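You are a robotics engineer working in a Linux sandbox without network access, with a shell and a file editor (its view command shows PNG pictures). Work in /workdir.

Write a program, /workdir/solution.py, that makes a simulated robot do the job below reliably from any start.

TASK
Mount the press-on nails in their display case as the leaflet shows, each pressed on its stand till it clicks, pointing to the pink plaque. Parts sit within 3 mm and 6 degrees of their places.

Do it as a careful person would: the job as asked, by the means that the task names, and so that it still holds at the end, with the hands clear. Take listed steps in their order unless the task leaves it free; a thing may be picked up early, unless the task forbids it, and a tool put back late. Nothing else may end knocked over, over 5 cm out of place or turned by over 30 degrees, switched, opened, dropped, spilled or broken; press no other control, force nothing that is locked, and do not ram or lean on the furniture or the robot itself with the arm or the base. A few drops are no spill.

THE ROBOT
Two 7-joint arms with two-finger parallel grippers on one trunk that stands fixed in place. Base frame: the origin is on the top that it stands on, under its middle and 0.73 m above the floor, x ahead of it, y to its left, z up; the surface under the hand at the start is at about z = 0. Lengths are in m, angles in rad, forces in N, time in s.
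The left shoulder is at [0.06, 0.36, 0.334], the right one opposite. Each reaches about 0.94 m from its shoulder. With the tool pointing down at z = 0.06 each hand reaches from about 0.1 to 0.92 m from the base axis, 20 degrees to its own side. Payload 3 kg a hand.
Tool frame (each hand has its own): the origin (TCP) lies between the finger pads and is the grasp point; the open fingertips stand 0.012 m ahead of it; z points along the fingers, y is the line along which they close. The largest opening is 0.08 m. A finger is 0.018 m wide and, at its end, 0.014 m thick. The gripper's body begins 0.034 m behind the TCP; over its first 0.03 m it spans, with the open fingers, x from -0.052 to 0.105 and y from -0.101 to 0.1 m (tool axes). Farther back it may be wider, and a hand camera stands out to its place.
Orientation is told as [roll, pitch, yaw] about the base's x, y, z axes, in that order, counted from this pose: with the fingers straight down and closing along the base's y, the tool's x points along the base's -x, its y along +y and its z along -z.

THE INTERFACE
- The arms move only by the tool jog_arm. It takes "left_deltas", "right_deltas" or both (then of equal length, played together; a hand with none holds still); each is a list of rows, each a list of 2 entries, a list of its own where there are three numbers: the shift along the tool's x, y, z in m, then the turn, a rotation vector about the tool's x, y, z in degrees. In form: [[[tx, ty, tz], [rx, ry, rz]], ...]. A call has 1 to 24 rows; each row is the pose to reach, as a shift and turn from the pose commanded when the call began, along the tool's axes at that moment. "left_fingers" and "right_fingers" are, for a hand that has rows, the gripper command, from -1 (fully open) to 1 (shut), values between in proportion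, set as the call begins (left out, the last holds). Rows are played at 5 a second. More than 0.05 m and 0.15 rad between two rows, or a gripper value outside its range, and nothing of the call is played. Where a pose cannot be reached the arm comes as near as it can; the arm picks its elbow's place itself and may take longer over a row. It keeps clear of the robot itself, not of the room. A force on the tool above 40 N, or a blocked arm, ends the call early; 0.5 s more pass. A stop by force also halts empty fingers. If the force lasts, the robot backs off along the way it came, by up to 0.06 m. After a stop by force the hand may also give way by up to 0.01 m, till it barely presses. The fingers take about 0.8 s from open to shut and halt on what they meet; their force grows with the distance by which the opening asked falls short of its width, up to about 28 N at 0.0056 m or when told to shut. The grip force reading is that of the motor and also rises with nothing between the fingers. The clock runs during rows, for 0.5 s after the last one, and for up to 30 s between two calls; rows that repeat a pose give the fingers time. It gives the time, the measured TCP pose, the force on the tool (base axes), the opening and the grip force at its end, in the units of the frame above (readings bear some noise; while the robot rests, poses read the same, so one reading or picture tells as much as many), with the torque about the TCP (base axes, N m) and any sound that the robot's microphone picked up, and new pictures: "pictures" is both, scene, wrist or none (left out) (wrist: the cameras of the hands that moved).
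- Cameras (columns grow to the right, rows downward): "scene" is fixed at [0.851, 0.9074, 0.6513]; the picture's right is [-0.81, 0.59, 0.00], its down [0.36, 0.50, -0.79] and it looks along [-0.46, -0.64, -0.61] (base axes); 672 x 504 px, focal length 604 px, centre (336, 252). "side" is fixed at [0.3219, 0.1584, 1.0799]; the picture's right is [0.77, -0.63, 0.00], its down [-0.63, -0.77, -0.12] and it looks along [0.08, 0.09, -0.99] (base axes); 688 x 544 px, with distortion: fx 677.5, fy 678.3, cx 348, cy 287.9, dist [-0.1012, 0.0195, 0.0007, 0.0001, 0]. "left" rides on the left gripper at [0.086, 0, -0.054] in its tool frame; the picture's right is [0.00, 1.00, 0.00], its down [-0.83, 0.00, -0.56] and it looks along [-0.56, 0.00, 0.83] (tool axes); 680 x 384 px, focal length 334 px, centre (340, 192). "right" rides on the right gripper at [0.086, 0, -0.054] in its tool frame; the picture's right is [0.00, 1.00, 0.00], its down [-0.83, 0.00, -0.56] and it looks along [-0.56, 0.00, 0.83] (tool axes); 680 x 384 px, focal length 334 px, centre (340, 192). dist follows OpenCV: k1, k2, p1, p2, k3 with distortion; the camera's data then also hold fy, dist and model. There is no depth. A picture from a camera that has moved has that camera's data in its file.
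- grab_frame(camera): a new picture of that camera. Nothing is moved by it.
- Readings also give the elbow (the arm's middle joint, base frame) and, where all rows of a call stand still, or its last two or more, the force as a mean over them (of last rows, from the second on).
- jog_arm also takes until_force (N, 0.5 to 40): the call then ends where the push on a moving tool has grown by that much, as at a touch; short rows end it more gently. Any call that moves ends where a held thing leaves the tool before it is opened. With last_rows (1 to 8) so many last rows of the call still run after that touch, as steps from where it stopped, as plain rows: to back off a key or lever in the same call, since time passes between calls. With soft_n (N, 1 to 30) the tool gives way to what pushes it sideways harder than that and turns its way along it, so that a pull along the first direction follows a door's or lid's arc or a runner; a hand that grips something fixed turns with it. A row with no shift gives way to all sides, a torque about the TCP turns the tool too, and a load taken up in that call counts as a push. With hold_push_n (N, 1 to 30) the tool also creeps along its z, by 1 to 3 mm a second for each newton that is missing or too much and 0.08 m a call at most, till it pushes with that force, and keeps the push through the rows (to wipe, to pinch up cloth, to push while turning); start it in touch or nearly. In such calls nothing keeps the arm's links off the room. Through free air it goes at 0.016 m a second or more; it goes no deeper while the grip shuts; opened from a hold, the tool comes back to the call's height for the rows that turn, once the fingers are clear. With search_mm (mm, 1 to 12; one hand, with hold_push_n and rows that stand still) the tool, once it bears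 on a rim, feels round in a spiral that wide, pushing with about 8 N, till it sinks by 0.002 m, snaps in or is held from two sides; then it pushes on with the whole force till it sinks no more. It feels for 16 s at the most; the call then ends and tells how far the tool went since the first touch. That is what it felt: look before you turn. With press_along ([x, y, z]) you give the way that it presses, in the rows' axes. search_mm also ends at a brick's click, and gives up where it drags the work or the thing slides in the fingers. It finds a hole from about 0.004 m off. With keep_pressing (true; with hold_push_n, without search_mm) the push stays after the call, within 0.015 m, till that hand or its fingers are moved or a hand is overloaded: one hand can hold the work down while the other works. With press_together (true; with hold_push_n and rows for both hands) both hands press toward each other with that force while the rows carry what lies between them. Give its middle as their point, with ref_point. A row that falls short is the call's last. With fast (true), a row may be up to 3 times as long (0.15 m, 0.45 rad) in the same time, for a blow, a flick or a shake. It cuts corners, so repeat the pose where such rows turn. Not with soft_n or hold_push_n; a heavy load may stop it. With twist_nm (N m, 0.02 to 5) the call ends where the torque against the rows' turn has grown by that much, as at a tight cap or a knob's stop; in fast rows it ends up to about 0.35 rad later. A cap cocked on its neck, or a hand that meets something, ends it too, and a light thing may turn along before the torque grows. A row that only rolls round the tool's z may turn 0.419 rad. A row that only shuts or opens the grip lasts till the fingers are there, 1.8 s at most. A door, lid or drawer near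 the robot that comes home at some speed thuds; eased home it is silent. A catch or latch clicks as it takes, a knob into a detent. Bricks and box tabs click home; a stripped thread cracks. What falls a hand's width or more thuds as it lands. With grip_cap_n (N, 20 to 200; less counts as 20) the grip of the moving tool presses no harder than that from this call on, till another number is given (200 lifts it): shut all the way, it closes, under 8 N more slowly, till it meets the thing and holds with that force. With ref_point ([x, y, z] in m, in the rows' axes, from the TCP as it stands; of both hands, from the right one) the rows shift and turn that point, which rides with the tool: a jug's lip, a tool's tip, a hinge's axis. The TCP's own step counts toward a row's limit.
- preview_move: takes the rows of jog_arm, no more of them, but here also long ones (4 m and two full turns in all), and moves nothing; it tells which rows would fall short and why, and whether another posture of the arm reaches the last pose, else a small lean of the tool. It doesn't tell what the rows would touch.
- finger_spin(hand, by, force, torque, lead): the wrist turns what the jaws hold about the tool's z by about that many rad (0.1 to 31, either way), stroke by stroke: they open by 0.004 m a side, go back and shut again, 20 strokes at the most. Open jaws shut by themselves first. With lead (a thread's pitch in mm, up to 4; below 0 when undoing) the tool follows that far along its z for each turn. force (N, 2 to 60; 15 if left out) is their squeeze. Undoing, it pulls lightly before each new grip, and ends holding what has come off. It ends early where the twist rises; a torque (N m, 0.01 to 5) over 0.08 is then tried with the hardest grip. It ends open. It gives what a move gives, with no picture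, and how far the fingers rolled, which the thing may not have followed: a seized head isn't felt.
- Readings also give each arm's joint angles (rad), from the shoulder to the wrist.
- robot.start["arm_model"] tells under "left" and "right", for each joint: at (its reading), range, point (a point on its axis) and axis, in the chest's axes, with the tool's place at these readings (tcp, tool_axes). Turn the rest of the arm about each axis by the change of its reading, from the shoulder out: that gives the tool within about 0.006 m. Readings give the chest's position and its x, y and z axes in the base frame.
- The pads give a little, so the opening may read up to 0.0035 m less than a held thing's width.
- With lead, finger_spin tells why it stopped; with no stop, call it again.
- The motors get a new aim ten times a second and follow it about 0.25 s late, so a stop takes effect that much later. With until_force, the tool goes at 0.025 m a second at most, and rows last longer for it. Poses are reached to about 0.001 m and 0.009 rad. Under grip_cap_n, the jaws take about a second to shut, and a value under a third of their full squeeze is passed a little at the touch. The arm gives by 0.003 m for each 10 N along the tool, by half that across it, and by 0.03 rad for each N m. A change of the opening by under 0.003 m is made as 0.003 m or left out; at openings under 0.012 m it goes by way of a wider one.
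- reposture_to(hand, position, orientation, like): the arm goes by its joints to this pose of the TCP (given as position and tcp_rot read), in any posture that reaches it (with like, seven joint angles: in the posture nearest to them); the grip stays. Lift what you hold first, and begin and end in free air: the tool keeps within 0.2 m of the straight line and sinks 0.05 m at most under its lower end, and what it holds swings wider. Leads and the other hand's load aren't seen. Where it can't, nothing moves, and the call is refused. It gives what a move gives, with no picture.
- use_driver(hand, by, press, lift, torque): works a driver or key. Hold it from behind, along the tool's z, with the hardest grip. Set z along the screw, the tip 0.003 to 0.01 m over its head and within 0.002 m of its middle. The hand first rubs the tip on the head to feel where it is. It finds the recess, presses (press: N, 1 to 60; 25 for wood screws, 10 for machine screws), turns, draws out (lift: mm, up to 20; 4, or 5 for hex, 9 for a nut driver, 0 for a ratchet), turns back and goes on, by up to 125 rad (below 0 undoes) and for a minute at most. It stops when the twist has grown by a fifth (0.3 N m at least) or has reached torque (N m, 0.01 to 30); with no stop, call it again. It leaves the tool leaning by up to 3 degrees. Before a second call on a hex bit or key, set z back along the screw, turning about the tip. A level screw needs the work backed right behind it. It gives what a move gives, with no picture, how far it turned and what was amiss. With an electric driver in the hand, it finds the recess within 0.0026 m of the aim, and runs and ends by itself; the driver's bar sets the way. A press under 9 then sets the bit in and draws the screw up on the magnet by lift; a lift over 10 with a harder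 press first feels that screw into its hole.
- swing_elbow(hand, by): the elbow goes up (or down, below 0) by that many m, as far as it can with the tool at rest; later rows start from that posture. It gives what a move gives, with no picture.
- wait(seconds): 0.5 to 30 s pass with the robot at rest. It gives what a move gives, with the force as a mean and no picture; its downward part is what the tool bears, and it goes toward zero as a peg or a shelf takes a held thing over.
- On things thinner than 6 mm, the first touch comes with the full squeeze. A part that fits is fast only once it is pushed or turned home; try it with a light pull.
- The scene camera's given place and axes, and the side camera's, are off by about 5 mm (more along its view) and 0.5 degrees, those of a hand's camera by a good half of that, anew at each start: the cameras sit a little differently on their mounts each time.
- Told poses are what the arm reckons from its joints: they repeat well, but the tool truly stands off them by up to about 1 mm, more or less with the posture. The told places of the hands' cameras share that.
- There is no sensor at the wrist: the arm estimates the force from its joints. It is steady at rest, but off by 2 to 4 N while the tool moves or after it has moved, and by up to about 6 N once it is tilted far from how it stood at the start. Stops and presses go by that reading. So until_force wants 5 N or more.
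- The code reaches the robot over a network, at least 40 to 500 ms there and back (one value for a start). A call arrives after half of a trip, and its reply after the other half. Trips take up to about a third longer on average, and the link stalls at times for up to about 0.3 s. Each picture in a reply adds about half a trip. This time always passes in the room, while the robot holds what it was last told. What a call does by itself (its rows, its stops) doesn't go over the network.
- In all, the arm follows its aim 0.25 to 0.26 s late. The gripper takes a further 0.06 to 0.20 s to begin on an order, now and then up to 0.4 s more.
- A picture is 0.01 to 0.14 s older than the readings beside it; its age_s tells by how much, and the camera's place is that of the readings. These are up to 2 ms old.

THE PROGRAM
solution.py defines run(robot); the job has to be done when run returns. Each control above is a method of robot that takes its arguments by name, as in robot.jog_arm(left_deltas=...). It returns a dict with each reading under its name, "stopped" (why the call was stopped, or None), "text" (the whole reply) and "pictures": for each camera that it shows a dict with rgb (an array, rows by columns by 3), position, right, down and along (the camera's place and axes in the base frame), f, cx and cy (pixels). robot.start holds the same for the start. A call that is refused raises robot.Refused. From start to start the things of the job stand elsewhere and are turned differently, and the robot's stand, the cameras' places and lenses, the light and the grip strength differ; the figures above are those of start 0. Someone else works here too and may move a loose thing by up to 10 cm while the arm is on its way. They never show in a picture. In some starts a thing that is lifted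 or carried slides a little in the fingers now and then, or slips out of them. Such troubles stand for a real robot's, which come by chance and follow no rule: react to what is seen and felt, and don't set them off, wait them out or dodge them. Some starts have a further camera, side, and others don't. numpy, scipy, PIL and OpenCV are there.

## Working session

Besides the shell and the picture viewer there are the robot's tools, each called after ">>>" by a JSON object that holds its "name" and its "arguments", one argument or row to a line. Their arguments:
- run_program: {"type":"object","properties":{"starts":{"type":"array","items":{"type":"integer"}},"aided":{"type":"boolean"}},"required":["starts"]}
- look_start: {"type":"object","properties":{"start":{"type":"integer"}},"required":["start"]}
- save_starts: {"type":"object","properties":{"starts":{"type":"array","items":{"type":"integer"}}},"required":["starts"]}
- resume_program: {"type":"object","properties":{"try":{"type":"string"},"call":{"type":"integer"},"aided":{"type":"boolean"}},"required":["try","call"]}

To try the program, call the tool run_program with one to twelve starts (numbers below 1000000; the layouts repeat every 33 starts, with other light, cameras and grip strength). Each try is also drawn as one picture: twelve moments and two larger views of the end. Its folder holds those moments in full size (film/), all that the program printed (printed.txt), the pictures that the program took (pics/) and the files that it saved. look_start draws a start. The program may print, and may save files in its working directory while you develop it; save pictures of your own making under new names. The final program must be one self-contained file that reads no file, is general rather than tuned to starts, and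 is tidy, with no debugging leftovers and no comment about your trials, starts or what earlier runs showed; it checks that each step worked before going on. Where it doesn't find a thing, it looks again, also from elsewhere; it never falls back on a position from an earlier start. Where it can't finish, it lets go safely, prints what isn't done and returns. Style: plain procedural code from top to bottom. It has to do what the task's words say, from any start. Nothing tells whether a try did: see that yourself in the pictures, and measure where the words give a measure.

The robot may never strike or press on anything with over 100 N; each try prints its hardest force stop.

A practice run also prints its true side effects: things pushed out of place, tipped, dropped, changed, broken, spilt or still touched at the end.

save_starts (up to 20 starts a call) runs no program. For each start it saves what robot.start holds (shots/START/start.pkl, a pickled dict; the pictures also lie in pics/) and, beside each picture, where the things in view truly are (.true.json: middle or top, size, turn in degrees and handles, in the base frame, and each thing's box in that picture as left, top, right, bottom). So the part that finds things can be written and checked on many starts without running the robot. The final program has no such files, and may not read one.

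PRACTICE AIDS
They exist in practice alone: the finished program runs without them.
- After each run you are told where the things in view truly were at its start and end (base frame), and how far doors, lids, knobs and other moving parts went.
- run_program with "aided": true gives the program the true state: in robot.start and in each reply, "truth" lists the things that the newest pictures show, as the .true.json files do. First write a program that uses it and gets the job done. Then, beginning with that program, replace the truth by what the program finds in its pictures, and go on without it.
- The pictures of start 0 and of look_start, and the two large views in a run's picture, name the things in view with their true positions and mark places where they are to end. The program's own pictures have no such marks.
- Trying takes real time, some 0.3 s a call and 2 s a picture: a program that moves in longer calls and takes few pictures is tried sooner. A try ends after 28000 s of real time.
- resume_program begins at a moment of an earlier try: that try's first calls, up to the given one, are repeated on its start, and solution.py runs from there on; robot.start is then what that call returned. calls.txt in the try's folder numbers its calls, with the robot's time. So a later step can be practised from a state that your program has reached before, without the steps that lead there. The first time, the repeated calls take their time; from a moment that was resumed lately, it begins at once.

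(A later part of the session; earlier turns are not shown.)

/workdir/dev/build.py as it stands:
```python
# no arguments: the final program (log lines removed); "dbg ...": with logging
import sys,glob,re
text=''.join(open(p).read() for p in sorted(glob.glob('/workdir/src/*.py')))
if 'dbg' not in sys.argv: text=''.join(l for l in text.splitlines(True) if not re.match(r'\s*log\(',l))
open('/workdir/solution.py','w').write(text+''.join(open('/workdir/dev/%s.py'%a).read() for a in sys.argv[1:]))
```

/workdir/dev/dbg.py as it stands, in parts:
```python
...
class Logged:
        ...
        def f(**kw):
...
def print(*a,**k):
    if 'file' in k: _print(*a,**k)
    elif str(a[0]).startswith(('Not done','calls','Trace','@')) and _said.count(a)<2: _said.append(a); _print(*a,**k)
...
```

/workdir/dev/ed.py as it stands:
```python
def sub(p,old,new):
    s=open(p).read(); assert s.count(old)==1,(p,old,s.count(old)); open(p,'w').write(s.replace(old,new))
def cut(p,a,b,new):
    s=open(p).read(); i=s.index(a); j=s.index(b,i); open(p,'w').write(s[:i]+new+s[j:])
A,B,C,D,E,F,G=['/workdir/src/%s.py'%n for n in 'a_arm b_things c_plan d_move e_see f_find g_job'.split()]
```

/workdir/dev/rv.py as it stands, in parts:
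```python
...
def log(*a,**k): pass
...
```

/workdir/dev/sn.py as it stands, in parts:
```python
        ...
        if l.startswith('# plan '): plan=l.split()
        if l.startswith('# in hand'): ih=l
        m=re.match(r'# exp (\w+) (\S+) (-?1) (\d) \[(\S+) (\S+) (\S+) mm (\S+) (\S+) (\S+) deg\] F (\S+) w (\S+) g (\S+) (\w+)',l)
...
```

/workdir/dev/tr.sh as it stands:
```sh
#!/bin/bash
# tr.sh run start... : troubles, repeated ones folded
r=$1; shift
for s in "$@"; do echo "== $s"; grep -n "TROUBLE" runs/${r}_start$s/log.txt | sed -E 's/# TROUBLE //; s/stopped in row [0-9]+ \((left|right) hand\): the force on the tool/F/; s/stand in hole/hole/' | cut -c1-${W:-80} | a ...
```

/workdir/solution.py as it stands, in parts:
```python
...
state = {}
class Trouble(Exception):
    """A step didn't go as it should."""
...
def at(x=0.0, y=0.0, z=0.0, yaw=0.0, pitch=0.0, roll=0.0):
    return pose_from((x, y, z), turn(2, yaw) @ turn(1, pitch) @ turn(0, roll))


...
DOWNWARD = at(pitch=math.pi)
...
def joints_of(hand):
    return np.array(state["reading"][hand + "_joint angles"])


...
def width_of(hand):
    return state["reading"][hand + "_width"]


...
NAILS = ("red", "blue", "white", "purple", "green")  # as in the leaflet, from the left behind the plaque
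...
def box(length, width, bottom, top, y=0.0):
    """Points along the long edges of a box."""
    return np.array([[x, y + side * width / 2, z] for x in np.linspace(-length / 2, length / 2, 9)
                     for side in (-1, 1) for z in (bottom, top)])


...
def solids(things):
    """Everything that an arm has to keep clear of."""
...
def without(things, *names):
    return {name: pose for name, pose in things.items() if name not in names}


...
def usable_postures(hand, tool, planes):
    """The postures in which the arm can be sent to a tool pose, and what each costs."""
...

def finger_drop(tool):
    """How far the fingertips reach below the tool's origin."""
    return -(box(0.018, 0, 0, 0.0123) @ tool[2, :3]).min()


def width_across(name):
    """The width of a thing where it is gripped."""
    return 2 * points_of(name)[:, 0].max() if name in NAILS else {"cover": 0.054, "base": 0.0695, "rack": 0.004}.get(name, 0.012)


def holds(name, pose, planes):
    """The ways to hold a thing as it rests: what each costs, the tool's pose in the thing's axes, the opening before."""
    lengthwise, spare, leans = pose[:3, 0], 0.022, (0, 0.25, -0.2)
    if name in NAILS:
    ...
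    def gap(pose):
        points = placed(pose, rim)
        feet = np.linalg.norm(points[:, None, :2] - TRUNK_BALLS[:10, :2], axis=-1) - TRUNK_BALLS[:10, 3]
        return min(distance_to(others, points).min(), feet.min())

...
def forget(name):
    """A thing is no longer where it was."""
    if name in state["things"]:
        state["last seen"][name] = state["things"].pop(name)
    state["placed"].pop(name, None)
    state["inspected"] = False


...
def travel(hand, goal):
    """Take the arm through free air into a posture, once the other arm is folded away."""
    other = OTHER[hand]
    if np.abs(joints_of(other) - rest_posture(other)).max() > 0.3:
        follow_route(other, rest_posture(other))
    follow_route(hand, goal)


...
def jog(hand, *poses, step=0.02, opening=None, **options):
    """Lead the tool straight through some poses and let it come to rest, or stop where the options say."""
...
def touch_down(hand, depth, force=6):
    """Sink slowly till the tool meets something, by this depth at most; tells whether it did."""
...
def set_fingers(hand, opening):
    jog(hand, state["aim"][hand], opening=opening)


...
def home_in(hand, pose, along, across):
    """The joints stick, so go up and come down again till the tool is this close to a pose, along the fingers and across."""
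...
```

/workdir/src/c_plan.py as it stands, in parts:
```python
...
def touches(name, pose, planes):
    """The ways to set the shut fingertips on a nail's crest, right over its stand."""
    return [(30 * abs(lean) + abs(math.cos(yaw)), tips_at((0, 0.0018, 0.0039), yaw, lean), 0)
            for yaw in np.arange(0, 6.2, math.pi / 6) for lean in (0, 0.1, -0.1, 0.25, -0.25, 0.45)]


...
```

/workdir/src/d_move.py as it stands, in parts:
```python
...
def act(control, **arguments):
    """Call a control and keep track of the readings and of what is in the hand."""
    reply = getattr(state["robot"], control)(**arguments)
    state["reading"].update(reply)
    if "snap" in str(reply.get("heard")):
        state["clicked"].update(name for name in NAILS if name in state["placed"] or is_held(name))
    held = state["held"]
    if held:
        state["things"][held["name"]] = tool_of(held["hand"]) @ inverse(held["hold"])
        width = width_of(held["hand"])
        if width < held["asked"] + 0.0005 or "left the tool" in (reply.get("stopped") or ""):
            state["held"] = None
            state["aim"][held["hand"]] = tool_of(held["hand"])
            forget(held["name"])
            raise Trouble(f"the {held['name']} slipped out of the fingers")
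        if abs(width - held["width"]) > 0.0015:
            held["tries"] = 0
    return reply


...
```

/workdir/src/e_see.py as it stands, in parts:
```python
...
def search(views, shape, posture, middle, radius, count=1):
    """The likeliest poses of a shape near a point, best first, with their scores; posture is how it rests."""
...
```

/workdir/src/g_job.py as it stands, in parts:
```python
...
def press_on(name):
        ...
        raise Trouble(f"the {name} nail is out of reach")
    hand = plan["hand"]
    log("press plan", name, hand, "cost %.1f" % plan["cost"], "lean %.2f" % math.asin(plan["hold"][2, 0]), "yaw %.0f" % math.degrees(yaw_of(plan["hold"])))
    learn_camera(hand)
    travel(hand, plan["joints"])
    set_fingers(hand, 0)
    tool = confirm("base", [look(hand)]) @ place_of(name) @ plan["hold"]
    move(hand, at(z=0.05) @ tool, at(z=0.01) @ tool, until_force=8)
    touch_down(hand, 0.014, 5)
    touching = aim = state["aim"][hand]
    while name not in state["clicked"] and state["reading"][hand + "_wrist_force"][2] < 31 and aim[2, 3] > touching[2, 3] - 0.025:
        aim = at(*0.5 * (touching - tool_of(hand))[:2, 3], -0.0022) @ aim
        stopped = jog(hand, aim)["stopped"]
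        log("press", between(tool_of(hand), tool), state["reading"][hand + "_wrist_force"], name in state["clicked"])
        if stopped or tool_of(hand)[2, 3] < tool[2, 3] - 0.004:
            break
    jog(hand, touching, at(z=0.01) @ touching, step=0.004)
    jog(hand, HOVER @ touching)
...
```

```bash
cd /workdir/dev; cat > /tmp/a.py <<'E'
import sys; sys.path.insert(0,'/workdir/dev')
from rv import *
o=[]
for d in sorted(glob.glob('/workdir/runs/03[3-9]*/log.txt')):
    L=open(d).read().split('\n')
    for i,l in enumerate(L):
        if l.startswith('# before grip') and 'stopped' in L[i-1] and "'until_force': 6" in L[i-1]:
            m=re.search(r'-> \S+ (\[.*?\]) (\[.*?\]) F (\[.*?\]) w (\S+)',L[i-1]); p,r,f=[eval(x) for x in m.groups()[:3]]
            if p[2]<.02: o.append((round(abs(r[1]),2),round(1000*p[2],1),f[2]))
print(sorted(o))
E
python3 /tmp/a.py | cut -c1-1200
```

```text
[(0.0, 11.7, 1.9), (0.0, 11.7, 2.5), (0.0, 11.8, 2.5), (0.0, 11.9, 2.7), (0.0, 12.0, 1.9), (0.0, 12.2, 0.0), (0.0, 12.2, 0.1), (0.0, 12.2, 0.5), (0.0, 12.2, 0.9), (0.0, 12.2, 2.5), (0.0, 12.3, 0.3), (0.0, 12.3, 0.8), (0.0, 12.3, 0.8), (0.0, 12.3, 0.8), (0.0, 12.3, 1.1), (0.0, 12.3, 1.3), (0.0, 12.3, 2.2), (0.0, 12.4, -0.1), (0.0, 12.4, 1.8), (0.0, 12.4, 2.3), (0.0, 12.4, 3.6), (0.0, 12.5, 1.0), (0.0, 12.5, 1.4), (0.0, 12.5, 2.6), (0.0, 12.6, -0.6), (0.0, 12.6, 0.2), (0.0, 12.6, 0.4), (0.0, 12.6, 1.1), (0.0, 12.9, 0.8), (0.0, 13.1, 0.5), (0.0, 15.6, 0.1), (0.0, 16.0, 1.0), (0.0, 18.3, 1.7), (0.0, 18.4, 1.3), (0.0, 18.6, -2.4), (0.0, 18.6, -1.7), (0.0, 18.6, -1.4), (0.0, 18.6, -0.5), (0.0, 18.6, 1.6), (0.0, 18.6, 1.7), (0.0, 18.6, 2.2), (0.0, 18.6, 2.6), (0.0, 18.6, 3.2), (0.0, 18.7, -3.8), (0.0, 18.7, -1.5), (0.0, 18.7, -1.1), (0.0, 18.7, -1.0), (0.0, 18.7, -0.9), (0.0, 18.7, 1.5), (0.0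, 18.7, 1.7), (0.0, 18.7, 2.5), (0.0, 18.7, 2.6), (0.0, 18.7, 2.9), (0.0, 18.8, -2.4), (0.0, 18.8, -1.9), (0.0, 18.8, -1.3), (0.0, 18.8, -1.3), (0.0, 18.8, -1.0), (0.0, 18.8, -0.8), (0.0, 18.8, 2.3), (0.0, 18.8, 2.3), (0.0, 18.8, 2.4), (0.0, 18.8, 3.4), (0.0, 18.9, -1.3), (0.0, 18.9, -0.9), (0.0, 18.9
```

```bash
cd /workdir/dev; sed -i 's/^print(sorted(o))/print([(a,b) for a,b,c in sorted(o) if a>.03 and b<17])/' /tmp/a.py; python3 /tmp/a.py | cut -c1-600
```

```text
[(0.04, 12.4), (0.12, 13.8), (0.13, 14.4), (0.14, 13.3), (0.16, 13.3), (0.17, 14.6), (0.19, 14.5), (0.28, 15.0), (0.34, 14.4), (0.39, 15.0), (0.42, 14.5), (0.47, 15.7), (0.6, 15.3), (0.6, 16.3)]
```

```bash
cd /workdir/dev; python3 - <<'E'
from ed import *
cut(C,'def finger_drop','def width_across','''def finger_drop(tool):
    """How far the fingertips reach below the tool's origin."""
    return -(box(0.017, 0, 0, 0.0123) @ tool[2, :3]).min()


def tips_at(point, yaw, lean, gap=0.0007):
    """The tool's pose with the fingertips down to a point; if it leans, their ends pass it by this gap."""
    tool = at(*point, yaw, lean) @ DOWNWARD @ at(lean and math.copysign(0.0085, lean) - gap / lean, 0, -0.0123)
    tool[2, 3] = point[2] + finger_drop(tool)
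    return tool


''')
sub(C,'tips_at((0, 0.0018, 0.0039), yaw, lean)','tips_at((0, 0.0018, 0.0039), yaw, lean, 0.0002)')
sub(G,'''    touch_down(hand, 0.014, 5)
    touching''','''    home_in(hand, at(z=0.01) @ tool, 0.0006, 0.0008)
    touch_down(hand, 0.014, 5)
    touching''')
E
cat > exp_drop.py <<'E'

# ---- development only: the program itself lets parts fall, to practise picking them up again
P_NAIL,P_STAND=.4,.15
_carry=carry; _dropped=set(); _skip=set(); _rng=[]
def carry(goals):
    held=state['held']; n,hand=held['name'],held['hand']
    if not _rng: _rng.append(np.random.default_rng(int(1e6*sum(state['robot'].start['pictures']['scene']['position']))%99991))
    rng=_rng[0]
    if n not in _dropped and n!='cover':
        _dropped.add(n)
        if rng.random()<(P_NAIL if n in NAILS else P_STAND):
            u=rng.random(); aim=state['aim'][hand]; log('DROP',n,'%.2f'%u)
            if u<.25: jog(hand,at(*rng.normal(0,.004,2),-rng.uniform(0,.07))@aim)
            elif u<.75:
                d=(goals[0]-aim)[:2,3]*rng.uniform(.1,.6); d*=min(1,.15/np.linalg.norm(d))
                j,c=usable_postures(hand,at(*d,.03)@aim,solids(without(state['things'],n)))
                if len(j): travel(hand,j[(c+np.abs(j-joints_of(hand)).max(1)).argmin()])
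            else: _carry(goals); jog(hand,at(*rng.normal(0,.006,2),-rng.uniform(0,.06))@state['aim'][hand])
            state['held']=None; set_fingers(hand,width_of(hand)+.01); forget(n)
            raise Trouble(f'the {n} slipped out (test)')
    return _carry(goals)
_steps=steps_left; _missing=missing; _back=back_off; _count=collections.Counter()
def steps_left(): return [s for s in _steps() if s[1][0] not in _skip]
def missing(): return [n for n in _missing() if n not in _skip]
def back_off():
    if steps_left():
        n=steps_left()[0][1][0]; _count[n]+=1+3*(n not in state['things'] and _count[n]>2)*0
        if n in NAILS and not state['held'] and (_count[n]>11 or state['setbacks']>3): _skip.add(n); print('@skipped',n); log('TROUBLE skipped',n)
    _back()
E
cd ..; python3 dev/build.py dbg exp_drop; python3 -m pyflakes solution.py 2>&1 | head -5; python3 -c "import solution"
```

```text
python3.13: No module named pyflakes
```

>>> {"name": "run_program", "arguments": {
  "starts": [1018,1020,1021,1022,993,1013,1015,994,1010,1016,990,1011],
  "aided": true
}}

```text
start 1018: the program ran to its end; ended at 1406 s after 715 calls; force stops 1, the hardest at 40 N; side effects: none; picture: runs/040_start1018/film.png
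truly, at the start (base frame, m): nail display base middle [0.191, 0.25, 0.011], turned 47.0 degrees; nail stand middle [0.353, 0.456, 0.023], turned -101.0 degrees; nail stand middle [0.426, 0.378, 0.023], turned -163.0 degrees; nail stand middle [0.256, 0.163, 0.023], turned 154.0 degrees; nail stand middle [0.57, 0.443, 0.023], turned 126.0 degrees; nail stand middle [0.336, 0.323, 0.023], turned 163.0 degrees; clear cover middle [0.526, 0.195, 0.034], turned 44.0 degrees; red nail tip middle [0.216, -0.055, 0.03], turned -148.0 degrees; blue nail tip middle [0.115, -0.012, 0.03], turned -148.0 degrees; white nail tip middle [0.185, 0.028, 0.03], turned 32.0 degrees; purple nail tip middle [0.181, -0.082, 0.03], turned 32.0 degrees; green nail tip middle [0.149, 0.009, 0.031], turned -148.0 degrees; leaflet middle [0.601, 0.01, 0.133], turned -144.0 degrees; nail polish bottle middle [0.909, 0.194, 0.037], turned -131.0 degrees
truly, at the end (base frame, m): nail display base middle [0.22, 0.224, 0.011], turned 61.0 degrees; nail stand middle [0.238, 0.256, 0.037], turned -131.0 degrees; nail stand middle [0.22, 0.224, 0.037], turned -26.0 degrees; nail stand middle [0.183, 0.158, 0.037], turned 110.0 degrees; nail stand middle [0.257, 0.289, 0.037], turned 171.0 degrees; nail stand middle [0.201, 0.191, 0.037], turned -150.0 degrees; clear cover middle [0.219, 0.223, 0.048], turned -119.0 degrees; red nail tip middle [0.184, 0.157, 0.058], turned 60.0 degrees; blue nail tip middle [0.202, 0.19, 0.058], turned 61.0 degrees; white nail tip middle [0.215, 0.199, 0.024], turned -129.0 degrees; purple nail tip middle [0.318, 0.274, 0.003], turned 6.0 degrees; green nail tip middle [0.327, 0.199, 0.003], turned 120.0 degrees; nail drying block middle [0.207, -0.009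, 0.016], turned -172.0 degrees; leaflet middle [0.601, 0.01, 0.133], turned -144.0 degrees
@skipped white
@skipped purple
@skipped green
calls 715 pics 151 real 1680 cpu 140

start 1020: the program ran to its end; ended at 468 s after 217 calls; force stops 0; side effects: none; picture: runs/040_start1020/film.png
truly, at the start (base frame, m): nail display base middle [0.312, 0.002, 0.011], turned -77.0 degrees; nail stand middle [0.299, -0.174, 0.023], turned 78.0 degrees; nail stand middle [0.226, -0.154, 0.023], turned 4.0 degrees; nail stand middle [0.123, -0.154, 0.023], turned -104.0 degrees; nail stand middle [0.104, 0.0, 0.023], turned -84.0 degrees; nail stand middle [0.167, -0.225, 0.023], turned 169.0 degrees; clear cover middle [0.496, -0.188, 0.034], turned 137.0 degrees; red nail tip middle [0.51, -0.344, 0.03], turned -50.0 degrees; blue nail tip middle [0.481, -0.449, 0.03], turned -50.0 degrees; white nail tip middle [0.432, -0.386, 0.03], turned 130.0 degrees; purple nail tip middle [0.541, -0.375, 0.03], turned 130.0 degrees; green nail tip middle [0.455, -0.418, 0.031], turned -50.0 degrees; leaflet middle [0.688, -0.016, 0.133], turned -50.0 degrees; nail drying block middle [0.495, -0.385, 0.016], turned -50.0 degrees
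truly, at the end (base frame, m): nail display base middle [0.312, 0.002, 0.011], turned -77.0 degrees; nail stand middle [0.303, 0.039, 0.037], turned 105.0 degrees; nail stand middle [0.295, 0.076, 0.037], turned 76.0 degrees; nail stand middle [0.312, 0.002, 0.037], turned -61.0 degrees; nail stand middle [0.391, -0.132, 0.007], turned 73.0 degrees; nail stand middle [0.32, -0.036, 0.037], turned 91.0 degrees; clear cover middle [0.496, -0.188, 0.034], turned 137.0 degrees; red nail tip middle [0.51, -0.344, 0.03], turned -50.0 degrees; blue nail tip middle [0.481, -0.449, 0.03], turned -50.0 degrees; white nail tip middle [0.432, -0.386, 0.03], turned 130.0 degrees; purple nail tip middle [0.541, -0.375, 0.03], turned 130.0 degrees; green nail tip middle [0.455, -0.418, 0.031], turned -50.0 degrees; leaflet middle [0.688, -0.016, 0.133], turned -50.0 degrees; nail drying block middle [0.495, -0.385, 0.016], turned -50.0 degrees
Not done: stand in hole 5, red nail, blue nail, white nail, purple nail, green nail, cover
calls 217 pics 57 real 795 cpu 193

start 1021: the program ran to its end; ended at 1379 s after 676 calls; force stops 1, the hardest at 40 N; side effects: none; picture: runs/040_start1021/film.png
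truly, at the start (base frame, m): nail display base middle [0.269, -0.315, 0.011], turned -127.0 degrees; nail stand middle [0.207, -0.168, 0.023], turned -12.0 degrees; nail stand middle [0.12, -0.089, 0.023], turned -46.0 degrees; nail stand middle [0.131, -0.201, 0.023], turned -78.0 degrees; nail stand middle [0.196, -0.254, 0.023], turned 153.0 degrees; nail stand middle [0.334, -0.122, 0.023], turned -155.0 degrees; clear cover middle [0.444, -0.108, 0.034], turned 145.0 degrees; red nail tip middle [0.503, -0.427, 0.03], turned -70.0 degrees; blue nail tip middle [0.439, -0.516, 0.03], turned -70.0 degrees; white nail tip middle [0.416, -0.44, 0.03], turned 110.0 degrees; purple nail tip middle [0.521, -0.468, 0.03], turned 110.0 degrees; green nail tip middle [0.426, -0.478, 0.031], turned -70.0 degrees; leaflet middle [0.573, 0.124, 0.133], turned -50.0 degrees; nail drying block middle [0.475, -0.461, 0.016], turned -70.0 degrees
truly, at the end (base frame, m): nail display base middle [0.305, -0.316, 0.011], turned -107.0 degrees; nail stand middle [0.327, -0.244, 0.037], turned 62.0 degrees; nail stand middle [0.316, -0.28, 0.037], turned 73.0 degrees; nail stand middle [0.293, -0.353, 0.037], turned -20.0 degrees; nail stand middle [0.305, -0.317, 0.037], turned -25.0 degrees; nail stand middle [0.283, -0.389, 0.037], turned 54.0 degrees; clear cover middle [0.305, -0.317, 0.048], turned 73.0 degrees; red nail tip middle [0.325, -0.244, 0.058], turned -107.0 degrees; blue nail tip middle [0.314, -0.279, 0.058], turned -108.0 degrees; white nail tip middle [0.303, -0.316, 0.058], turned -106.0 degrees; purple nail tip middle [0.292, -0.352, 0.058], turned -106.0 degrees; green nail tip middle [0.281, -0.389, 0.058], turned -106.0 degrees; nail drying block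 middle [0.475, -0.461, 0.016], turned -70.0 degrees
calls 676 pics 152 real 1599 cpu 133

start 1022: the program ran to its end; ended at 1066 s after 560 calls; force stops 0; side effects: none; picture: runs/040_start1022/film.png
truly, at the start (base frame, m): nail display base middle [0.349, 0.226, 0.011], turned 41.0 degrees; nail stand middle [0.489, 0.343, 0.023], turned -16.0 degrees; nail stand middle [0.247, 0.304, 0.023], turned -47.0 degrees; nail stand middle [0.379, 0.403, 0.023], turned 137.0 degrees; nail stand middle [0.353, 0.335, 0.023], turned -42.0 degrees; nail stand middle [0.456, 0.218, 0.023], turned -38.0 degrees; clear cover middle [0.482, 0.078, 0.034], turned 27.0 degrees; red nail tip middle [0.269, -0.055, 0.03], turned -148.0 degrees; blue nail tip middle [0.17, -0.011, 0.03], turned -148.0 degrees; white nail tip middle [0.239, 0.028, 0.03], turned 32.0 degrees; purple nail tip middle [0.234, -0.081, 0.03], turned 32.0 degrees; green nail tip middle [0.204, 0.01, 0.031], turned -148.0 degrees; leaflet middle [0.635, -0.033, 0.133], turned -136.0 degrees; nail drying block middle [0.231, -0.034, 0.016], turned -148.0 degrees
truly, at the end (base frame, m): nail display base middle [0.349, 0.226, 0.011], turned 41.0 degrees; nail stand middle [0.349, 0.227, 0.037], turned -4.0 degrees; nail stand middle [0.407, 0.277, 0.037], turned 60.0 degrees; nail stand middle [0.378, 0.252, 0.037], turned 167.0 degrees; nail stand middle [0.321, 0.202, 0.037], turned 179.0 degrees; nail stand middle [0.292, 0.176, 0.037], turned -147.0 degrees; clear cover middle [0.349, 0.227, 0.048], turned -139.0 degrees; red nail tip middle [0.293, 0.175, 0.058], turned 42.0 degrees; blue nail tip middle [0.322, 0.201, 0.058], turned 41.0 degrees; white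 nail tip middle [0.351, 0.225, 0.058], turned 41.0 degrees; purple nail tip middle [0.379, 0.25, 0.058], turned 43.0 degrees; green nail tip middle [0.383, -0.031, 0.003], turned -94.0 degrees; nail drying block middle [0.231, -0.034, 0.016], turned -148.0 degrees; leaflet middle [0.635, -0.033, 0.133], turned -136.0 degrees
@skipped green
calls 560 pics 133 real 1216 cpu 84

start 993: the program ran to its end; ended at 1480 s after 809 calls; force stops 0; side effects: none; picture: runs/040_start993/film.png
truly, at the start (base frame, m): nail display base middle [0.263, 0.443, 0.011], turned 43.0 degrees; nail stand middle [0.625, 0.204, 0.023], turned 169.0 degrees; nail stand middle [0.48, 0.279, 0.023], turned 24.0 degrees; nail stand middle [0.586, 0.389, 0.023], turned -71.0 degrees; nail stand middle [0.537, 0.266, 0.023], turned -172.0 degrees; nail stand middle [0.42, -0.014, 0.023], turned 147.0 degrees; clear cover middle [0.265, 0.145, 0.034], turned 146.0 degrees; red nail tip middle [0.265, -0.063, 0.03], turned -151.0 degrees; blue nail tip middle [0.167, -0.014, 0.03], turned -151.0 degrees; white nail tip middle [0.239, 0.021, 0.03], turned 29.0 degrees; purple nail tip middle [0.228, -0.087, 0.03], turned 29.0 degrees; green nail tip middle [0.202, 0.005, 0.031], turned -151.0 degrees; leaflet middle [0.649, 0.005, 0.133], turned -136.0 degrees; nail drying block middle [0.227, -0.04, 0.016], turned -151.0 degrees
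truly, at the end (base frame, m): nail display base middle [0.299, 0.445, 0.011], turned 65.0 degrees; nail stand middle [0.299, 0.446, 0.037], turned 125.0 degrees; nail stand middle [0.267, 0.377, 0.037], turned 103.0 degrees; nail stand middle [0.315, 0.48, 0.037], turned 9.0 degrees; nail stand middle [0.283, 0.411, 0.037], turned 148.0 degrees; nail stand middle [0.332, 0.514, 0.037], turned 17.0 degrees; clear cover middle [0.299, 0.445, 0.048], turned -115.0 degrees; red nail tip middle [0.418, 0.275, 0.003], turned 67.0 degrees; blue nail tip middle [0.285, 0.41, 0.058], turned 68.0 degrees; white nail tip middle [0.287, 0.432, 0.024], turned -109.0 degrees; purple nail tip middle [0.317, 0.479, 0.058], turned 66.0 degrees; green nail tip middle [0.262, 0.012, 0.03], turned -176.0 degrees; nail polish bottle middle [0.23, -0.506, 0.037], turned -149.0 degrees; nail drying block middle [0.267, -0.04, 0.016], turned -175.0 degrees; nail polish bottle middle [0.173, -0.612, 0.037], turned -128.0 degrees
@skipped red
@skipped white
@skipped green
calls 809 pics 212 real 1708 cpu 167

start 1013: the program ran to its end; ended at 1180 s after 654 calls; force stops 0; side effects: none; picture: runs/040_start1013/film.png
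truly, at the start (base frame, m): nail display base middle [0.288, 0.355, 0.011], turned -25.0 degrees; nail stand middle [0.423, 0.45, 0.023], turned 83.0 degrees; nail stand middle [0.479, 0.431, 0.023], turned 16.0 degrees; nail stand middle [0.454, 0.35, 0.023], turned -22.0 degrees; nail stand middle [0.609, 0.431, 0.023], turned -50.0 degrees; nail stand middle [0.505, 0.546, 0.023], turned -39.0 degrees; clear cover middle [0.602, 0.24, 0.034], turned 66.0 degrees; red nail tip middle [0.344, 0.033, 0.03], turned -107.0 degrees; blue nail tip middle [0.24, 0.0, 0.03], turned -107.0 degrees; white nail tip middle [0.266, 0.075, 0.03], turned 73.0 degrees; purple nail tip middle [0.334, -0.01, 0.03], turned 73.0 degrees; green nail tip middle [0.251, 0.038, 0.031], turned -107.0 degrees; leaflet middle [0.704, 0.043, 0.133], turned -136.0 degrees; nail drying block middle [0.301, 0.023, 0.016], turned -107.0 degrees
truly, at the end (base frame, m): nail display base middle [0.33, 0.354, 0.011], turned -1.0 degrees; nail stand middle [0.292, 0.355, 0.037], turned -44.0 degrees; nail stand middle [0.33, 0.354, 0.037], turned 16.0 degrees; nail stand middle [0.254, 0.355, 0.037], turned 112.0 degrees; nail stand middle [0.406, 0.353, 0.037], turned -111.0 degrees; nail stand middle [0.368, 0.354, 0.037], turned -68.0 degrees; clear cover middle [0.33, 0.354, 0.048], turned 180.0 degrees; red nail tip middle [0.322, 0.527, 0.003], turned 131.0 degrees; blue nail tip middle [0.292, 0.353, 0.058], turned -1.0 degrees; white nail tip middle [0.33, 0.353, 0.058], turned -1.0 degrees; purple nail tip middle [0.368, 0.352, 0.058], turned 0.0 degrees; green nail tip middle [0.406, 0.351, 0.058], turned 1.0 degrees; nail drying block middle [0.301, 0.023, 0.016], turned -107.0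 degrees
@skipped red
@skipped purple
calls 654 pics 143 real 1439 cpu 139

start 1015: the program ran to its end; ended at 1535 s after 921 calls; force stops 1, the hardest at 40 N; side effects: none; picture: runs/040_start1015/film.png
truly, at the start (base frame, m): nail display base middle [0.266, 0.337, 0.011], turned 126.0 degrees; nail stand middle [0.635, 0.214, 0.023], turned 31.0 degrees; nail stand middle [0.523, 0.29, 0.023], turned 22.0 degrees; nail stand middle [0.406, 0.417, 0.023], turned -75.0 degrees; nail stand middle [0.562, 0.184, 0.023], turned -52.0 degrees; nail stand middle [0.603, 0.345, 0.023], turned -173.0 degrees; clear cover middle [0.402, 0.118, 0.034], turned 169.0 degrees; red nail tip middle [0.314, -0.022, 0.03], turned -112.0 degrees; blue nail tip middle [0.207, -0.046, 0.03], turned -112.0 degrees; white nail tip middle [0.24, 0.027, 0.03], turned 68.0 degrees; purple nail tip middle [0.3, -0.064, 0.03], turned 68.0 degrees; green nail tip middle [0.222, -0.009, 0.031], turned -112.0 degrees; leaflet middle [0.674, 0.027, 0.133], turned -140.0 degrees; nail drying block middle [0.27, -0.028, 0.016], turned -112.0 degrees
truly, at the end (base frame, m): nail display base middle [0.293, 0.309, 0.011], turned 103.0 degrees; nail stand middle [0.293, 0.309, 0.037], turned 103.0 degrees; nail stand middle [0.31, 0.235, 0.037], turned -89.0 degrees; nail stand middle [0.285, 0.346, 0.037], turned -62.0 degrees; nail stand middle [0.302, 0.272, 0.037], turned 81.0 degrees; nail stand middle [0.277, 0.383, 0.037], turned -78.0 degrees; clear cover middle [0.293, 0.309, 0.048], turned 103.0 degrees; red nail tip middle [0.312, 0.236, 0.058], turned 102.0 degrees; blue nail tip middle [0.304, 0.272, 0.058], turned 103.0 degrees;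 white nail tip middle [0.295, 0.31, 0.058], turned 104.0 degrees; purple nail tip middle [0.439, 0.141, 0.003], turned -1.0 degrees; green nail tip middle [0.278, 0.383, 0.058], turned 103.0 degrees; nail polish bottle middle [0.265, -0.47, 0.037], turned -149.0 degrees; nail drying block middle [0.269, -0.068, 0.016], turned -88.0 degrees; nail polish bottle middle [0.209, -0.576, 0.037], turned -128.0 degrees
@skipped red
@skipped purple
Not done: stand in hole 4, cover
calls 921 pics 262 real 1856 cpu 202

start 994: the program ran to its end; ended at 1738 s after 896 calls; force stops 0; side effects: none; picture: runs/040_start994/film.png
truly, at the start (base frame, m): nail display base middle [0.256, 0.371, 0.011], turned -159.0 degrees; nail stand middle [0.59, 0.503, 0.023], turned 64.0 degrees; nail stand middle [0.448, 0.463, 0.023], turned 168.0 degrees; nail stand middle [0.397, 0.274, 0.023], turned -176.0 degrees; nail stand middle [0.374, 0.538, 0.023], turned 99.0 degrees; nail stand middle [0.466, 0.353, 0.023], turned -157.0 degrees; clear cover middle [0.538, 0.247, 0.034], turned 25.0 degrees; red nail tip middle [0.141, 0.185, 0.03], turned -103.0 degrees; blue nail tip middle [0.04, 0.145, 0.03], turned -103.0 degrees; white nail tip middle [0.061, 0.222, 0.03], turned 77.0 degrees; purple nail tip middle [0.135, 0.141, 0.03], turned 77.0 degrees; green nail tip middle [0.049, 0.184, 0.031], turned -103.0 degrees; leaflet middle [0.696, 0.098, 0.133], turned -139.0 degrees; nail drying block middle [0.099, 0.172, 0.016], turned -103.0 degrees
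truly, at the end (base frame, m): nail display base middle [0.28, 0.348, 0.011], turned -138.0 degrees; nail stand middle [0.223, 0.297, 0.037], turned -73.0 degrees; nail stand middle [0.337, 0.398, 0.037], turned 25.0 degrees; nail stand middle [0.309, 0.373, 0.037], turned -121.0 degrees; nail stand middle [0.252, 0.322, 0.037], turned 61.0 degrees; nail stand middle [0.28, 0.348, 0.037], turned -72.0 degrees; clear cover middle [0.279, 0.347, 0.048], turned 42.0 degrees; red nail tip middle [0.336, 0.4, 0.058], turned -138.0 degrees; blue nail tip middle [0.062, 0.024, 0.003], turned -64.0 degrees; white nail tip middle [0.071, 0.169, 0.03], turned 103.0 degrees; purple nail tip middle [0.251, 0.324, 0.058], turned -139.0 degrees; green nail tip middle [0.223, 0.298, 0.058], turned -135.0 degrees; nail polish bottle middle [0.265, -0.4, 0.037], turned -149.0 degrees; nail drying block middle [0.127, 0.141, 0.016], turned -77.0 degrees; nail polish bottle middle [0.209, -0.506, 0.037], turned -128.0 degrees
@skipped blue
@skipped white
@skipped green
Not done: stand in hole 2, cover
calls 896 pics 241 real 2050 cpu 242

start 1010: the program ran to its end; ended at 1344 s after 738 calls; force stops 1, the hardest at 70 N; side effects: none; picture: runs/040_start1010/film.png
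truly, at the start (base frame, m): nail display base middle [0.249, 0.347, 0.011], turned 36.0 degrees; nail stand middle [0.34, 0.467, 0.023], turned -6.0 degrees; nail stand middle [0.239, 0.49, 0.023], turned -158.0 degrees; nail stand middle [0.382, 0.44, 0.023], turned -6.0 degrees; nail stand middle [0.48, 0.453, 0.023], turned -95.0 degrees; nail stand middle [0.393, 0.189, 0.023], turned 150.0 degrees; clear cover middle [0.503, 0.214, 0.034], turned -52.0 degrees; red nail tip middle [0.245, 0.024, 0.03], turned -166.0 degrees; blue nail tip middle [0.163, 0.097, 0.03], turned -166.0 degrees; white nail tip middle [0.242, 0.112, 0.03], turned 14.0 degrees; purple nail tip middle [0.203, 0.01, 0.03], turned 14.0 degrees; green nail tip middle [0.202, 0.106, 0.031], turned -166.0 degrees; leaflet middle [0.623, -0.01, 0.133], turned -133.0 degrees
truly, at the end (base frame, m): nail display base middle [0.27, 0.323, 0.011], turned 45.0 degrees; nail stand middle [0.271, 0.323, 0.037], turned 38.0 degrees; nail stand middle [0.298, 0.349, 0.037], turned -144.0 degrees; nail stand middle [0.244, 0.296, 0.037], turned 79.0 degrees; nail stand middle [0.325, 0.376, 0.037], turned -79.0 degrees; nail stand middle [0.216, 0.269, 0.037], turned -134.0 degrees; clear cover middle [0.27, 0.322, 0.048], turned 45.0 degrees; red nail tip middle [0.217, 0.268, 0.058], turned 45.0 degrees; blue nail tip middle [0.245, 0.295, 0.058], turned 45.0 degrees; white nail tip middle [0.137, 0.326, 0.003], turned 16.0 degrees; purple nail tip middle [0.299, 0.348, 0.058], turned 45.0 degrees; green nail tip middle [0.326, 0.375, 0.058], turned 44.0 degrees; nail drying block middle [0.214, 0.056, 0.016], turned -166.0 degrees
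@skipped white
@skipped green
calls 738 pics 163 real 1609 cpu 134

start 1016: the program ran to its end; ended at 1595 s after 730 calls; force stops 0; side effects: none; picture: runs/040_start1016/film.png
truly, at the start (base frame, m): nail display base middle [0.244, -0.321, 0.011], turned 144.0 degrees; nail stand middle [0.083, -0.156, 0.023], turned 10.0 degrees; nail stand middle [0.362, 0.014, 0.023], turned 136.0 degrees; nail stand middle [0.364, -0.327, 0.023], turned 43.0 degrees; nail stand middle [0.1, -0.242, 0.023], turned 38.0 degrees; nail stand middle [0.3, 0.023, 0.023], turned -117.0 degrees; clear cover middle [0.383, -0.202, 0.034], turned -24.0 degrees; red nail tip middle [0.474, -0.349, 0.03], turned -44.0 degrees; blue nail tip middle [0.456, -0.457, 0.03], turned -44.0 degrees; white nail tip middle [0.401, -0.399, 0.03], turned 136.0 degrees; purple nail tip middle [0.508, -0.377, 0.03], turned 136.0 degrees; green nail tip middle [0.427, -0.429, 0.031], turned -44.0 degrees; leaflet middle [0.7, -0.028, 0.133], turned -43.0 degrees; nail drying block middle [0.463, -0.392, 0.016], turned -44.0 degrees
truly, at the end (base frame, m): nail display base middle [0.273, -0.292, 0.011], turned 120.0 degrees; nail stand middle [0.254, -0.259, 0.037], turned 99.0 degrees; nail stand middle [0.291, -0.325, 0.037], turned -59.0 degrees; nail stand middle [0.31, -0.358, 0.037], turned 101.0 degrees; nail stand middle [0.235, -0.226, 0.037], turned 7.0 degrees; nail stand middle [0.273, -0.292, 0.037], turned 88.0 degrees; clear cover middle [0.273, -0.292, 0.048], turned 120.0 degrees; red nail tip middle [0.312, -0.357, 0.058], turned 120.0 degrees; blue nail tip middle [0.293, -0.324, 0.058], turned 120.0 degrees; white nail tip middle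 [0.41, -0.36, 0.013], turned -44.0 degrees; purple nail tip middle [0.256, -0.259, 0.058], turned 118.0 degrees; green nail tip middle [0.425, -0.387, 0.028], turned -61.0 degrees; nail drying block middle [0.463, -0.352, 0.016], turned -51.0 degrees
@skipped white
@skipped green
calls 730 pics 175 real 1837 cpu 209

start 990: the program ran to its end; ended at 537 s after 213 calls; force stops 0; side effects: none; picture: runs/040_start990/film.png
truly, at the start (base frame, m): nail display base middle [0.269, 0.308, 0.011], turned -54.0 degrees; nail stand middle [0.462, 0.322, 0.023], turned -122.0 degrees; nail stand middle [0.359, 0.427, 0.023], turned 34.0 degrees; nail stand middle [0.542, 0.377, 0.023], turned -155.0 degrees; nail stand middle [0.61, 0.488, 0.023], turned 155.0 degrees; nail stand middle [0.391, 0.106, 0.023], turned -98.0 degrees; clear cover middle [0.47, 0.231, 0.034], turned -138.0 degrees; red nail tip middle [0.136, 0.153, 0.03], turned -137.0 degrees; blue nail tip middle [0.029, 0.176, 0.03], turned -137.0 degrees; white nail tip middle [0.09, 0.229, 0.03], turned 43.0 degrees; purple nail tip middle [0.107, 0.12, 0.03], turned 43.0 degrees; green nail tip middle [0.059, 0.204, 0.031], turned -137.0 degrees; leaflet middle [0.703, 0.091, 0.133], turned -146.0 degrees
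truly, at the end (base frame, m): nail display base middle [0.296, 0.28, 0.011], turned -78.0 degrees; nail stand middle [0.28, 0.355, 0.037], turned 10.0 degrees; nail stand middle [0.354, 0.284, 0.007], turned 159.0 degrees; nail stand middle [0.295, 0.281, 0.037], turned 126.0 degrees; nail stand middle [0.303, 0.243, 0.037], turned 118.0 degrees; nail stand middle [0.288, 0.318, 0.037], turned -71.0 degrees; clear cover middle [0.47, 0.231, 0.034], turned -138.0 degrees; red nail tip middle [0.136, 0.153, 0.03], turned -137.0 degrees; blue nail tip middle [0.029, 0.176, 0.03], turned -137.0 degrees; white nail tip middle [0.09, 0.229, 0.03], turned 43.0 degrees; purple nail tip middle [0.107, 0.12, 0.03], turned 43.0 degrees; green nail tip middle [0.059, 0.204, 0.031], turned -137.0 degrees; nail drying block middle [0.094, 0.166, 0.016], turned -137.0 degrees; nail polish bottle middle [0.265, -0.4, 0.037], turned -149.0 degrees; nail polish bottle middle [0.209, -0.506, 0.037], turned -128.0 degrees; leaflet middle [0.703, 0.091, 0.133], turned -146.0 degrees
Not done: stand in hole 5, red nail, blue nail, white nail, purple nail, green nail, cover
calls 213 pics 55 real 1697 cpu 884

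start 1011: the program ran to its end; ended at 1188 s after 596 calls; force stops 0; side effects: none; picture: runs/040_start1011/film.png
truly, at the start (base frame, m): nail display base middle [0.153, -0.173, 0.011], turned -105.0 degrees; nail stand middle [0.459, -0.267, 0.023], turned 110.0 degrees; nail stand middle [0.322, -0.168, 0.023], turned -41.0 degrees; nail stand middle [0.286, -0.217, 0.023], turned 36.0 degrees; nail stand middle [0.205, 0.022, 0.023], turned 154.0 degrees; nail stand middle [0.116, 0.076, 0.023], turned -114.0 degrees; clear cover middle [0.432, -0.111, 0.034], turned -5.0 degrees; red nail tip middle [0.46, -0.416, 0.03], turned -73.0 degrees; blue nail tip middle [0.392, -0.502, 0.03], turned -73.0 degrees; white nail tip middle [0.372, -0.424, 0.03], turned 107.0 degrees; purple nail tip middle [0.477, -0.458, 0.03], turned 107.0 degrees; green nail tip middle [0.381, -0.463, 0.031], turned -73.0 degrees; leaflet middle [0.649, 0.029, 0.133], turned -47.0 degrees; nail drying block middle [0.43, -0.449, 0.016], turned -73.0 degrees
truly, at the end (base frame, m): nail display base middle [0.181, -0.147, 0.011], turned -83.0 degrees; nail stand middle [0.18, -0.148, 0.037], turned 88.0 degrees; nail stand middle [0.186, -0.185, 0.037], turned 174.0 degrees; nail stand middle [0.176, -0.11, 0.037], turned 73.0 degrees; nail stand middle [0.171, -0.072, 0.037], turned -122.0 degrees; nail stand middle [0.19, -0.223, 0.037], turned -33.0 degrees; clear cover middle [0.18, -0.148, 0.048], turned 97.0 degrees; red nail tip middle [0.17, -0.072, 0.058], turned -83.0 degrees; blue nail tip middle [0.174, -0.11, 0.058], turned -83.0 degrees; white nail tip middle [0.179, -0.148, 0.058], turned -83.0 degrees; purple nail tip middle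 [0.184, -0.186, 0.058], turned -82.0 degrees; green nail tip middle [0.188, -0.223, 0.058], turned -87.0 degrees; nail drying block middle [0.461, -0.419, 0.016], turned -98.0 degrees
calls 596 pics 127 real 1414 cpu 110
```

```bash
cd /workdir; cd dev; cat > pt.py <<'E'
# pt.py run : every resting of a nail on its stand and what came of it
import sys,glob,re
for d in sorted(glob.glob('/workdir/runs/%s_*/log.txt'%sys.argv[1])):
    L=open(d).read().split('\n'); out=[]
    for i,l in enumerate(L):
        if not l.startswith('# lowered'): continue
        h=next(x for x in L[i::-1] if x.startswith('# in hand')); n=h.split()[3]
        if n in('stand','cover'): continue
        s='%s@%d T%s z%s'%(n[0],i,h.split()[-1],l.split('[')[1].split()[2]); last=None; F=0
        for x in L[i+1:]:
            if x.startswith('# placed '+n): v=x.split('[')[1].split(); s+=' (%s,%s,%s T%s)'%(v[0],v[1],v[6],x.split()[-1]) if not last else ' y%s'%v[6]
            if x.startswith('# press plan'): s+=' L'+x.split()[8].replace('0.00','0').replace('-0 ','0')
            if x.startswith('# press ['): last=x; F=max(F,eval(x[x.rindex('['):x.rindex(']')+1])[2])
            if 'snap' in x: s+=' SNAP%d'%F; last=x
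            if 'TROUBLE' in x: s+=' !'+x[-22:]; break
            if x.startswith(('# plan','# make')) or last and x.startswith('# placed'): break
        if len(sys.argv)<3 or '!' in s or 'SNAP' not in s: out.append(s)
    if out: print(d.split('start')[1].split('/')[0],'; '.join(out))
E
python3 pt.py 040 | cut -c1-520 | head -14
```

```text
1010 r@606 T1 z1.3 (0.5,1.2,2.2 T0) L-0.25 SNAP12 y1.2; b@681 T3 z1.9 (0.1,0.5,0.9 T0) L-0.10 SNAP10 y0.7; p@910 T2 z1.6 (0.3,-0.6,-1.2 T0) L-0 SNAP14 y-0.3; g@1187 T1 z2.4 (0.3,0.5,0.2 T0) ! TROUBLE skipped green
1011 r@473 T0 z1.8 (-0.0,0.6,0.2 T0) L-0 SNAP10 y0.6; b@641 T1 z1.7 (0.3,0.5,-0.2 T0) L-0 SNAP15 y-0.5; w@731 T1 z2.2 (0.7,-0.1,-1.0 T0) L-0 SNAP13 y-0.4; p@847 T1 z2.3 (0.1,0.8,0.8 T0) L-0 SNAP14 y1.3; g@976 T3 z1.1 (-0.2,-1.2,-4.4 T0) L-0 SNAP12 y2.6
1013 b@654 T2 z1.7 (-0.1,0.8,0.1 T0) L0.10 SNAP9 y-1.2; w@723 T1 z0.8 (0.0,-0.9,-1.0 T0) L-0 SNAP13 y-0.6; p@1022 T1 z0.7 (-0.0,-0.7,-0.1 T0) !TROUBLE skipped purple; g@1090 T2 z1.5 (0.0,0.0,0.9 T0) L-0 SNAP13 y0.5
1015 r@668 T1 z1.3 (0.3,-1.0,-0.5 T0) !# TROUBLE skipped red; b@735 T1 z1.3 (-0.2,-1.3,0.1 T0) L-0 SNAP12 y0.9; w@806 T1 z1.8 (0.5,1.1,-0.1 T0) L-0 SNAP17 y0.9; g@1156 T5 z-0.0 (-0.0,-0.2,0.3 T0) L0.25 SNAP12 y1.4
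1016 r@626 T1 z0.9 (0.0,-0.0,0.2 T0) L-0 SNAP13 y0.7; b@750 T0 z1.8 (0.0,1.3,0.0 T0) L-0 SNAP14 y0.3; p@1098 T1 z1.3 (0.2,0.6,-1.9 T0) L-0 SNAP17 y-2.6
1018 r@495 T0 z2.2 (0.4,0.7,-1.4 T0) L-0 SNAP13 y-0.8; b@585 T0 z-0.2 (-0.2,-0.1,0.2 T0) L-0 SNAP18 y0.1
1021 r@659 T0 z2.9 (0.1,0.2,0.5 T0) L-0 SNAP15 y-0.4; b@732 T1 z1.7 (0.0,0.3,-0.4 T0) L-0 SNAP15 y-0.7; w@854 T1 z1.3 (0.6,-0.7,-10.4 T0) (1.4,-1.3,-5.3 T0) L-0 SNAP11 y-5.5; p@935 T2 z1.1 (0.1,0.5,0.1 T0) L-0 SNAP12 y0.6; g@1013 T5 z0.7 (-0.1,1.0,0.1 T0) L-0.25 SNAP20 y-1.3; w@1141 T0 z-0.0 (0.1,0.0,0.6 T0)
1022 r@498 T1 z1.5 (0.0,-0.6,0.6 T0) L-0 SNAP12 y0.9; b@563 T2 z1.2 (-0.0,-0.2,0.6 T0) L-0 SNAP11 y0.4; w@630 T1 z1.6 (0.1,0.8,0.7 T0) L-0 SNAP10 y0.4; p@697 T4 z1.8 (0.2,-1.3,1.2 T0) L-0 SNAP14 y0.8
993 b@808 T23 z-0.9 (-1.3,4.1,0.5 T1) (0.4,0.0,0.1 T1) !lue isn't in its place; b@879 T1 z1.0 (0.4,-1.3,3.5 T0) L0.45 SNAP13 y3.7; p@1100 T23 z0.5 (-0.2,0.5,-0.4 T1) (-0.3,0.9,-0.4 T1) !ple isn't in its place; p@1216 T1 z0.8 (-0.0,0.0,1.6 T0) L0.25 SNAP18 y1.5
994 r@522 T0 z-0.5 (0.5,-1.7,0.7 T0) L-0.10 SNAP16 y0.1; p@754 T0 z1.4 (-0.2,-1.4,-0.7 T0) L-0.10 SNAP12 y-0.5; g@844 T2 z1.6 (0.3,-1.8,2.1 T0) L-0.25 !reen nail didn't click
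```

```bash
cd /workdir; sed -n '844,900p' runs/040_start994/log.txt | grep -E "^# (press|placed|TROUB|found|fits|guess)" | cut -c1-130 | head -16; W=64 M=620 dev/tr.sh 040 1018 1020 1021 1022 993 1013 1015 994 1010 1016 990 1011 | sed -E 's/(red|blue|white|purple|green) nail the/\1:/g; s/slipped out/slip/g; s/ of the fingers//g'
```

```text
# fits base ['0.64']
# fits base ['0.31', '0.46']
# placed green agreement 0.80 [0.3 -1.8 0.1 mm -0.0 0.0 2.1 deg] | err 1.3 -0.6 -0.5 yaw -2 tilt 1 true tilt 0
# press plan green right cost 9.9 lean -0.25 yaw 120
# fits base ['0.62']
# fits base ['0.20', '0.14']
# press [-0.2 0.5 0.1 mm -0.1 0.1 -0.0 deg] [1.6, -0.9, 5.4] False
# press [-0.1 0.4 -0.4 mm -0.3 0.1 -0.0 deg] [1.5, -0.3, 8.8] False
# press [-0.7 0.7 -1.3 mm -0.2 -0.0 -0.0 deg] [1.2, -2.5, 11.9] False
# press [-1.1 0.7 -1.3 mm -0.3 -0.0 -0.0 deg] [1.1, -3.4, 15.3] False
# press [-1.7 0.7 -1.4 mm -0.4 -0.1 -0.0 deg] [2.7, -4.7, 20.4] False
# press [-1.7 0.4 -1.5 mm -0.6 -0.1 -0.0 deg] [3.2, -5.4, 23.4] False
# press [-0.7 1.8 -1.5 mm -0.6 -0.1 -0.0 deg] [2.8, -5.8, 27.5] False
# press [-0.7 1.6 -1.7 mm -0.8 -0.1 0.1 deg] [2.8, -6.7, 32.4] False
# TROUBLE green nail the green nail didn't click
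# guesses green ['0.30', '0.11', '0.10', '0.38', '0.36', '0.10', '0.45', '0.08', '0.03']
== 1018
363:red: red slip (test) | 654:white: white slip | 698:white: white is out of reach x3 | 703:skipped white | 705:white: white is out of reach | 736:purple: purple slip (test) | 783:purple: purple slip x2 | 873:purple: fingers didn't get the purple | 874:skipped purple | 910:green: green slip (test) | 1099:green: green nail sits askew in the fingers | 1133:skipped green | 1237:cover the base isn't where it was 
== 1020
100:hole 1 the stand 0 slip (test) | 269:hole 4 the stand 4 slip (test) | 347:hole 4 the stand 4 slip | 366:hole 4 the stand 4 is out of reach x3 | 414:hole 5 the stand 4 is out of reach  x20
== 1021
210:hole 3 the stand 2 slip (test) | 480:red: red slip (test) | 522:red: red slip | 1074:cover the white isn't in its place | 1082:white nail can't find the white 
== 1022
100:hole 1 the stand 0 slip (test) | 308:hole 5 the stand 1 slip | 760:green: green slip (test) | 884:green: green nail sits askew in the fingers | 892:green: green slip | 930:skipped green | 949:cover the cover isn't where it was 
== 993
224:hole 3 the stand 1 slip x3 | 476:red: red slip (test) | 630:red: red slip | 716:skipped red | 741:blue: red slip | 828:blue: blue isn't in its place | 952:white: white slip | 1003:white nail can't find the white x3 | 1056:skipped white | 1118:purple: purple isn't in its place | 1358:skipped green 
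== 1013
175:hole 2 the right hand fell short: out of reach | 199:hole 2 the stand 3 slip (test) | 497:red: right hand fell short: out of reach x6 | 607:skipped red | 781:purple: purple slip (test) | 898:purple: purple slip | 1032:skipped purple 
== 1015
287:hole 5 the stand 0 slip (test) | 448:red: red slip (test) | 605:red: red slip | 678:skipped red | 869:purple: purple slip (test) | 1033:purple: purple slip | 1063:skipped purple | 1277:cover the cover isn't in its place | 1350:cover the stand 4 isn't in its place | 1399:hole 4 can't find the stand 4  x4
== 994
112:hole 1 the stand 4 slip (test) | 342:hole 4 the stand 3 slip (test) | 603:blue: blue slip (test) | 615:blue:re is no clear way for the left arm | 635:blue: blue is out of reach x2 | 638:skipped blue | 640:blue: blue is out of reach | 672:white: right hand fell short: out of reach x3 | 707:white: left hand fell short: out of reach | 708:skipped white | 719:white: left hand fell short: out of reach | 883:green: green nail didn't click | 916:green: green isn't where it was x3 | 983:skipped green | 1027:cover the right ha
== 1010
116:hole 1 the right hand fell short: F changed by as much as wa | 151:hole 1 the stand 0 slip (test) | 243:hole 2 the stand 1 slip (test) | 369:hole 3 the stand 2 doesn't go in x2 | 737:white: white slip (test) | 748:white nail can't find the white x3 | 812:skipped white | 852:purple: purple slip (test) | 969:green: green slip (test) | 1010:green: green slip | 1197:skipped green 
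== 1016
154:hole 1 the stand 4 slip (test) | 419:hole 5 the right hand fell short: out of reach | 463:red: red slip (test) | 506:red: fingers didn't get the red | 816:white: white isn't where it was x2 | 894:white: white slip | 929:white: white isn't where it was | 930:skipped white | 972:purple: purple nail sits askew in the fingers | 1152:green: fingers didn't get the green | 1183:green: green isn't where it was x3 | 1260:skipped green 
== 990
122:hole 1 the stand 4 slip (test) | 140:hole 1 the stand 4 is out of reach x4 | 200:hole 2 the stand 4 is out of reach x5 | 253:hole 3 the stand 4 is out of reach x5 | 304:hole 4 the stand 4 is out of reach x5 | 333:hole 4 the stand 2 slip (test) | 435:hole 5 the stand 4 is out of reach  x20
== 1011
347:red: red slip (test) | 530:blue: blue slip (test) 
```

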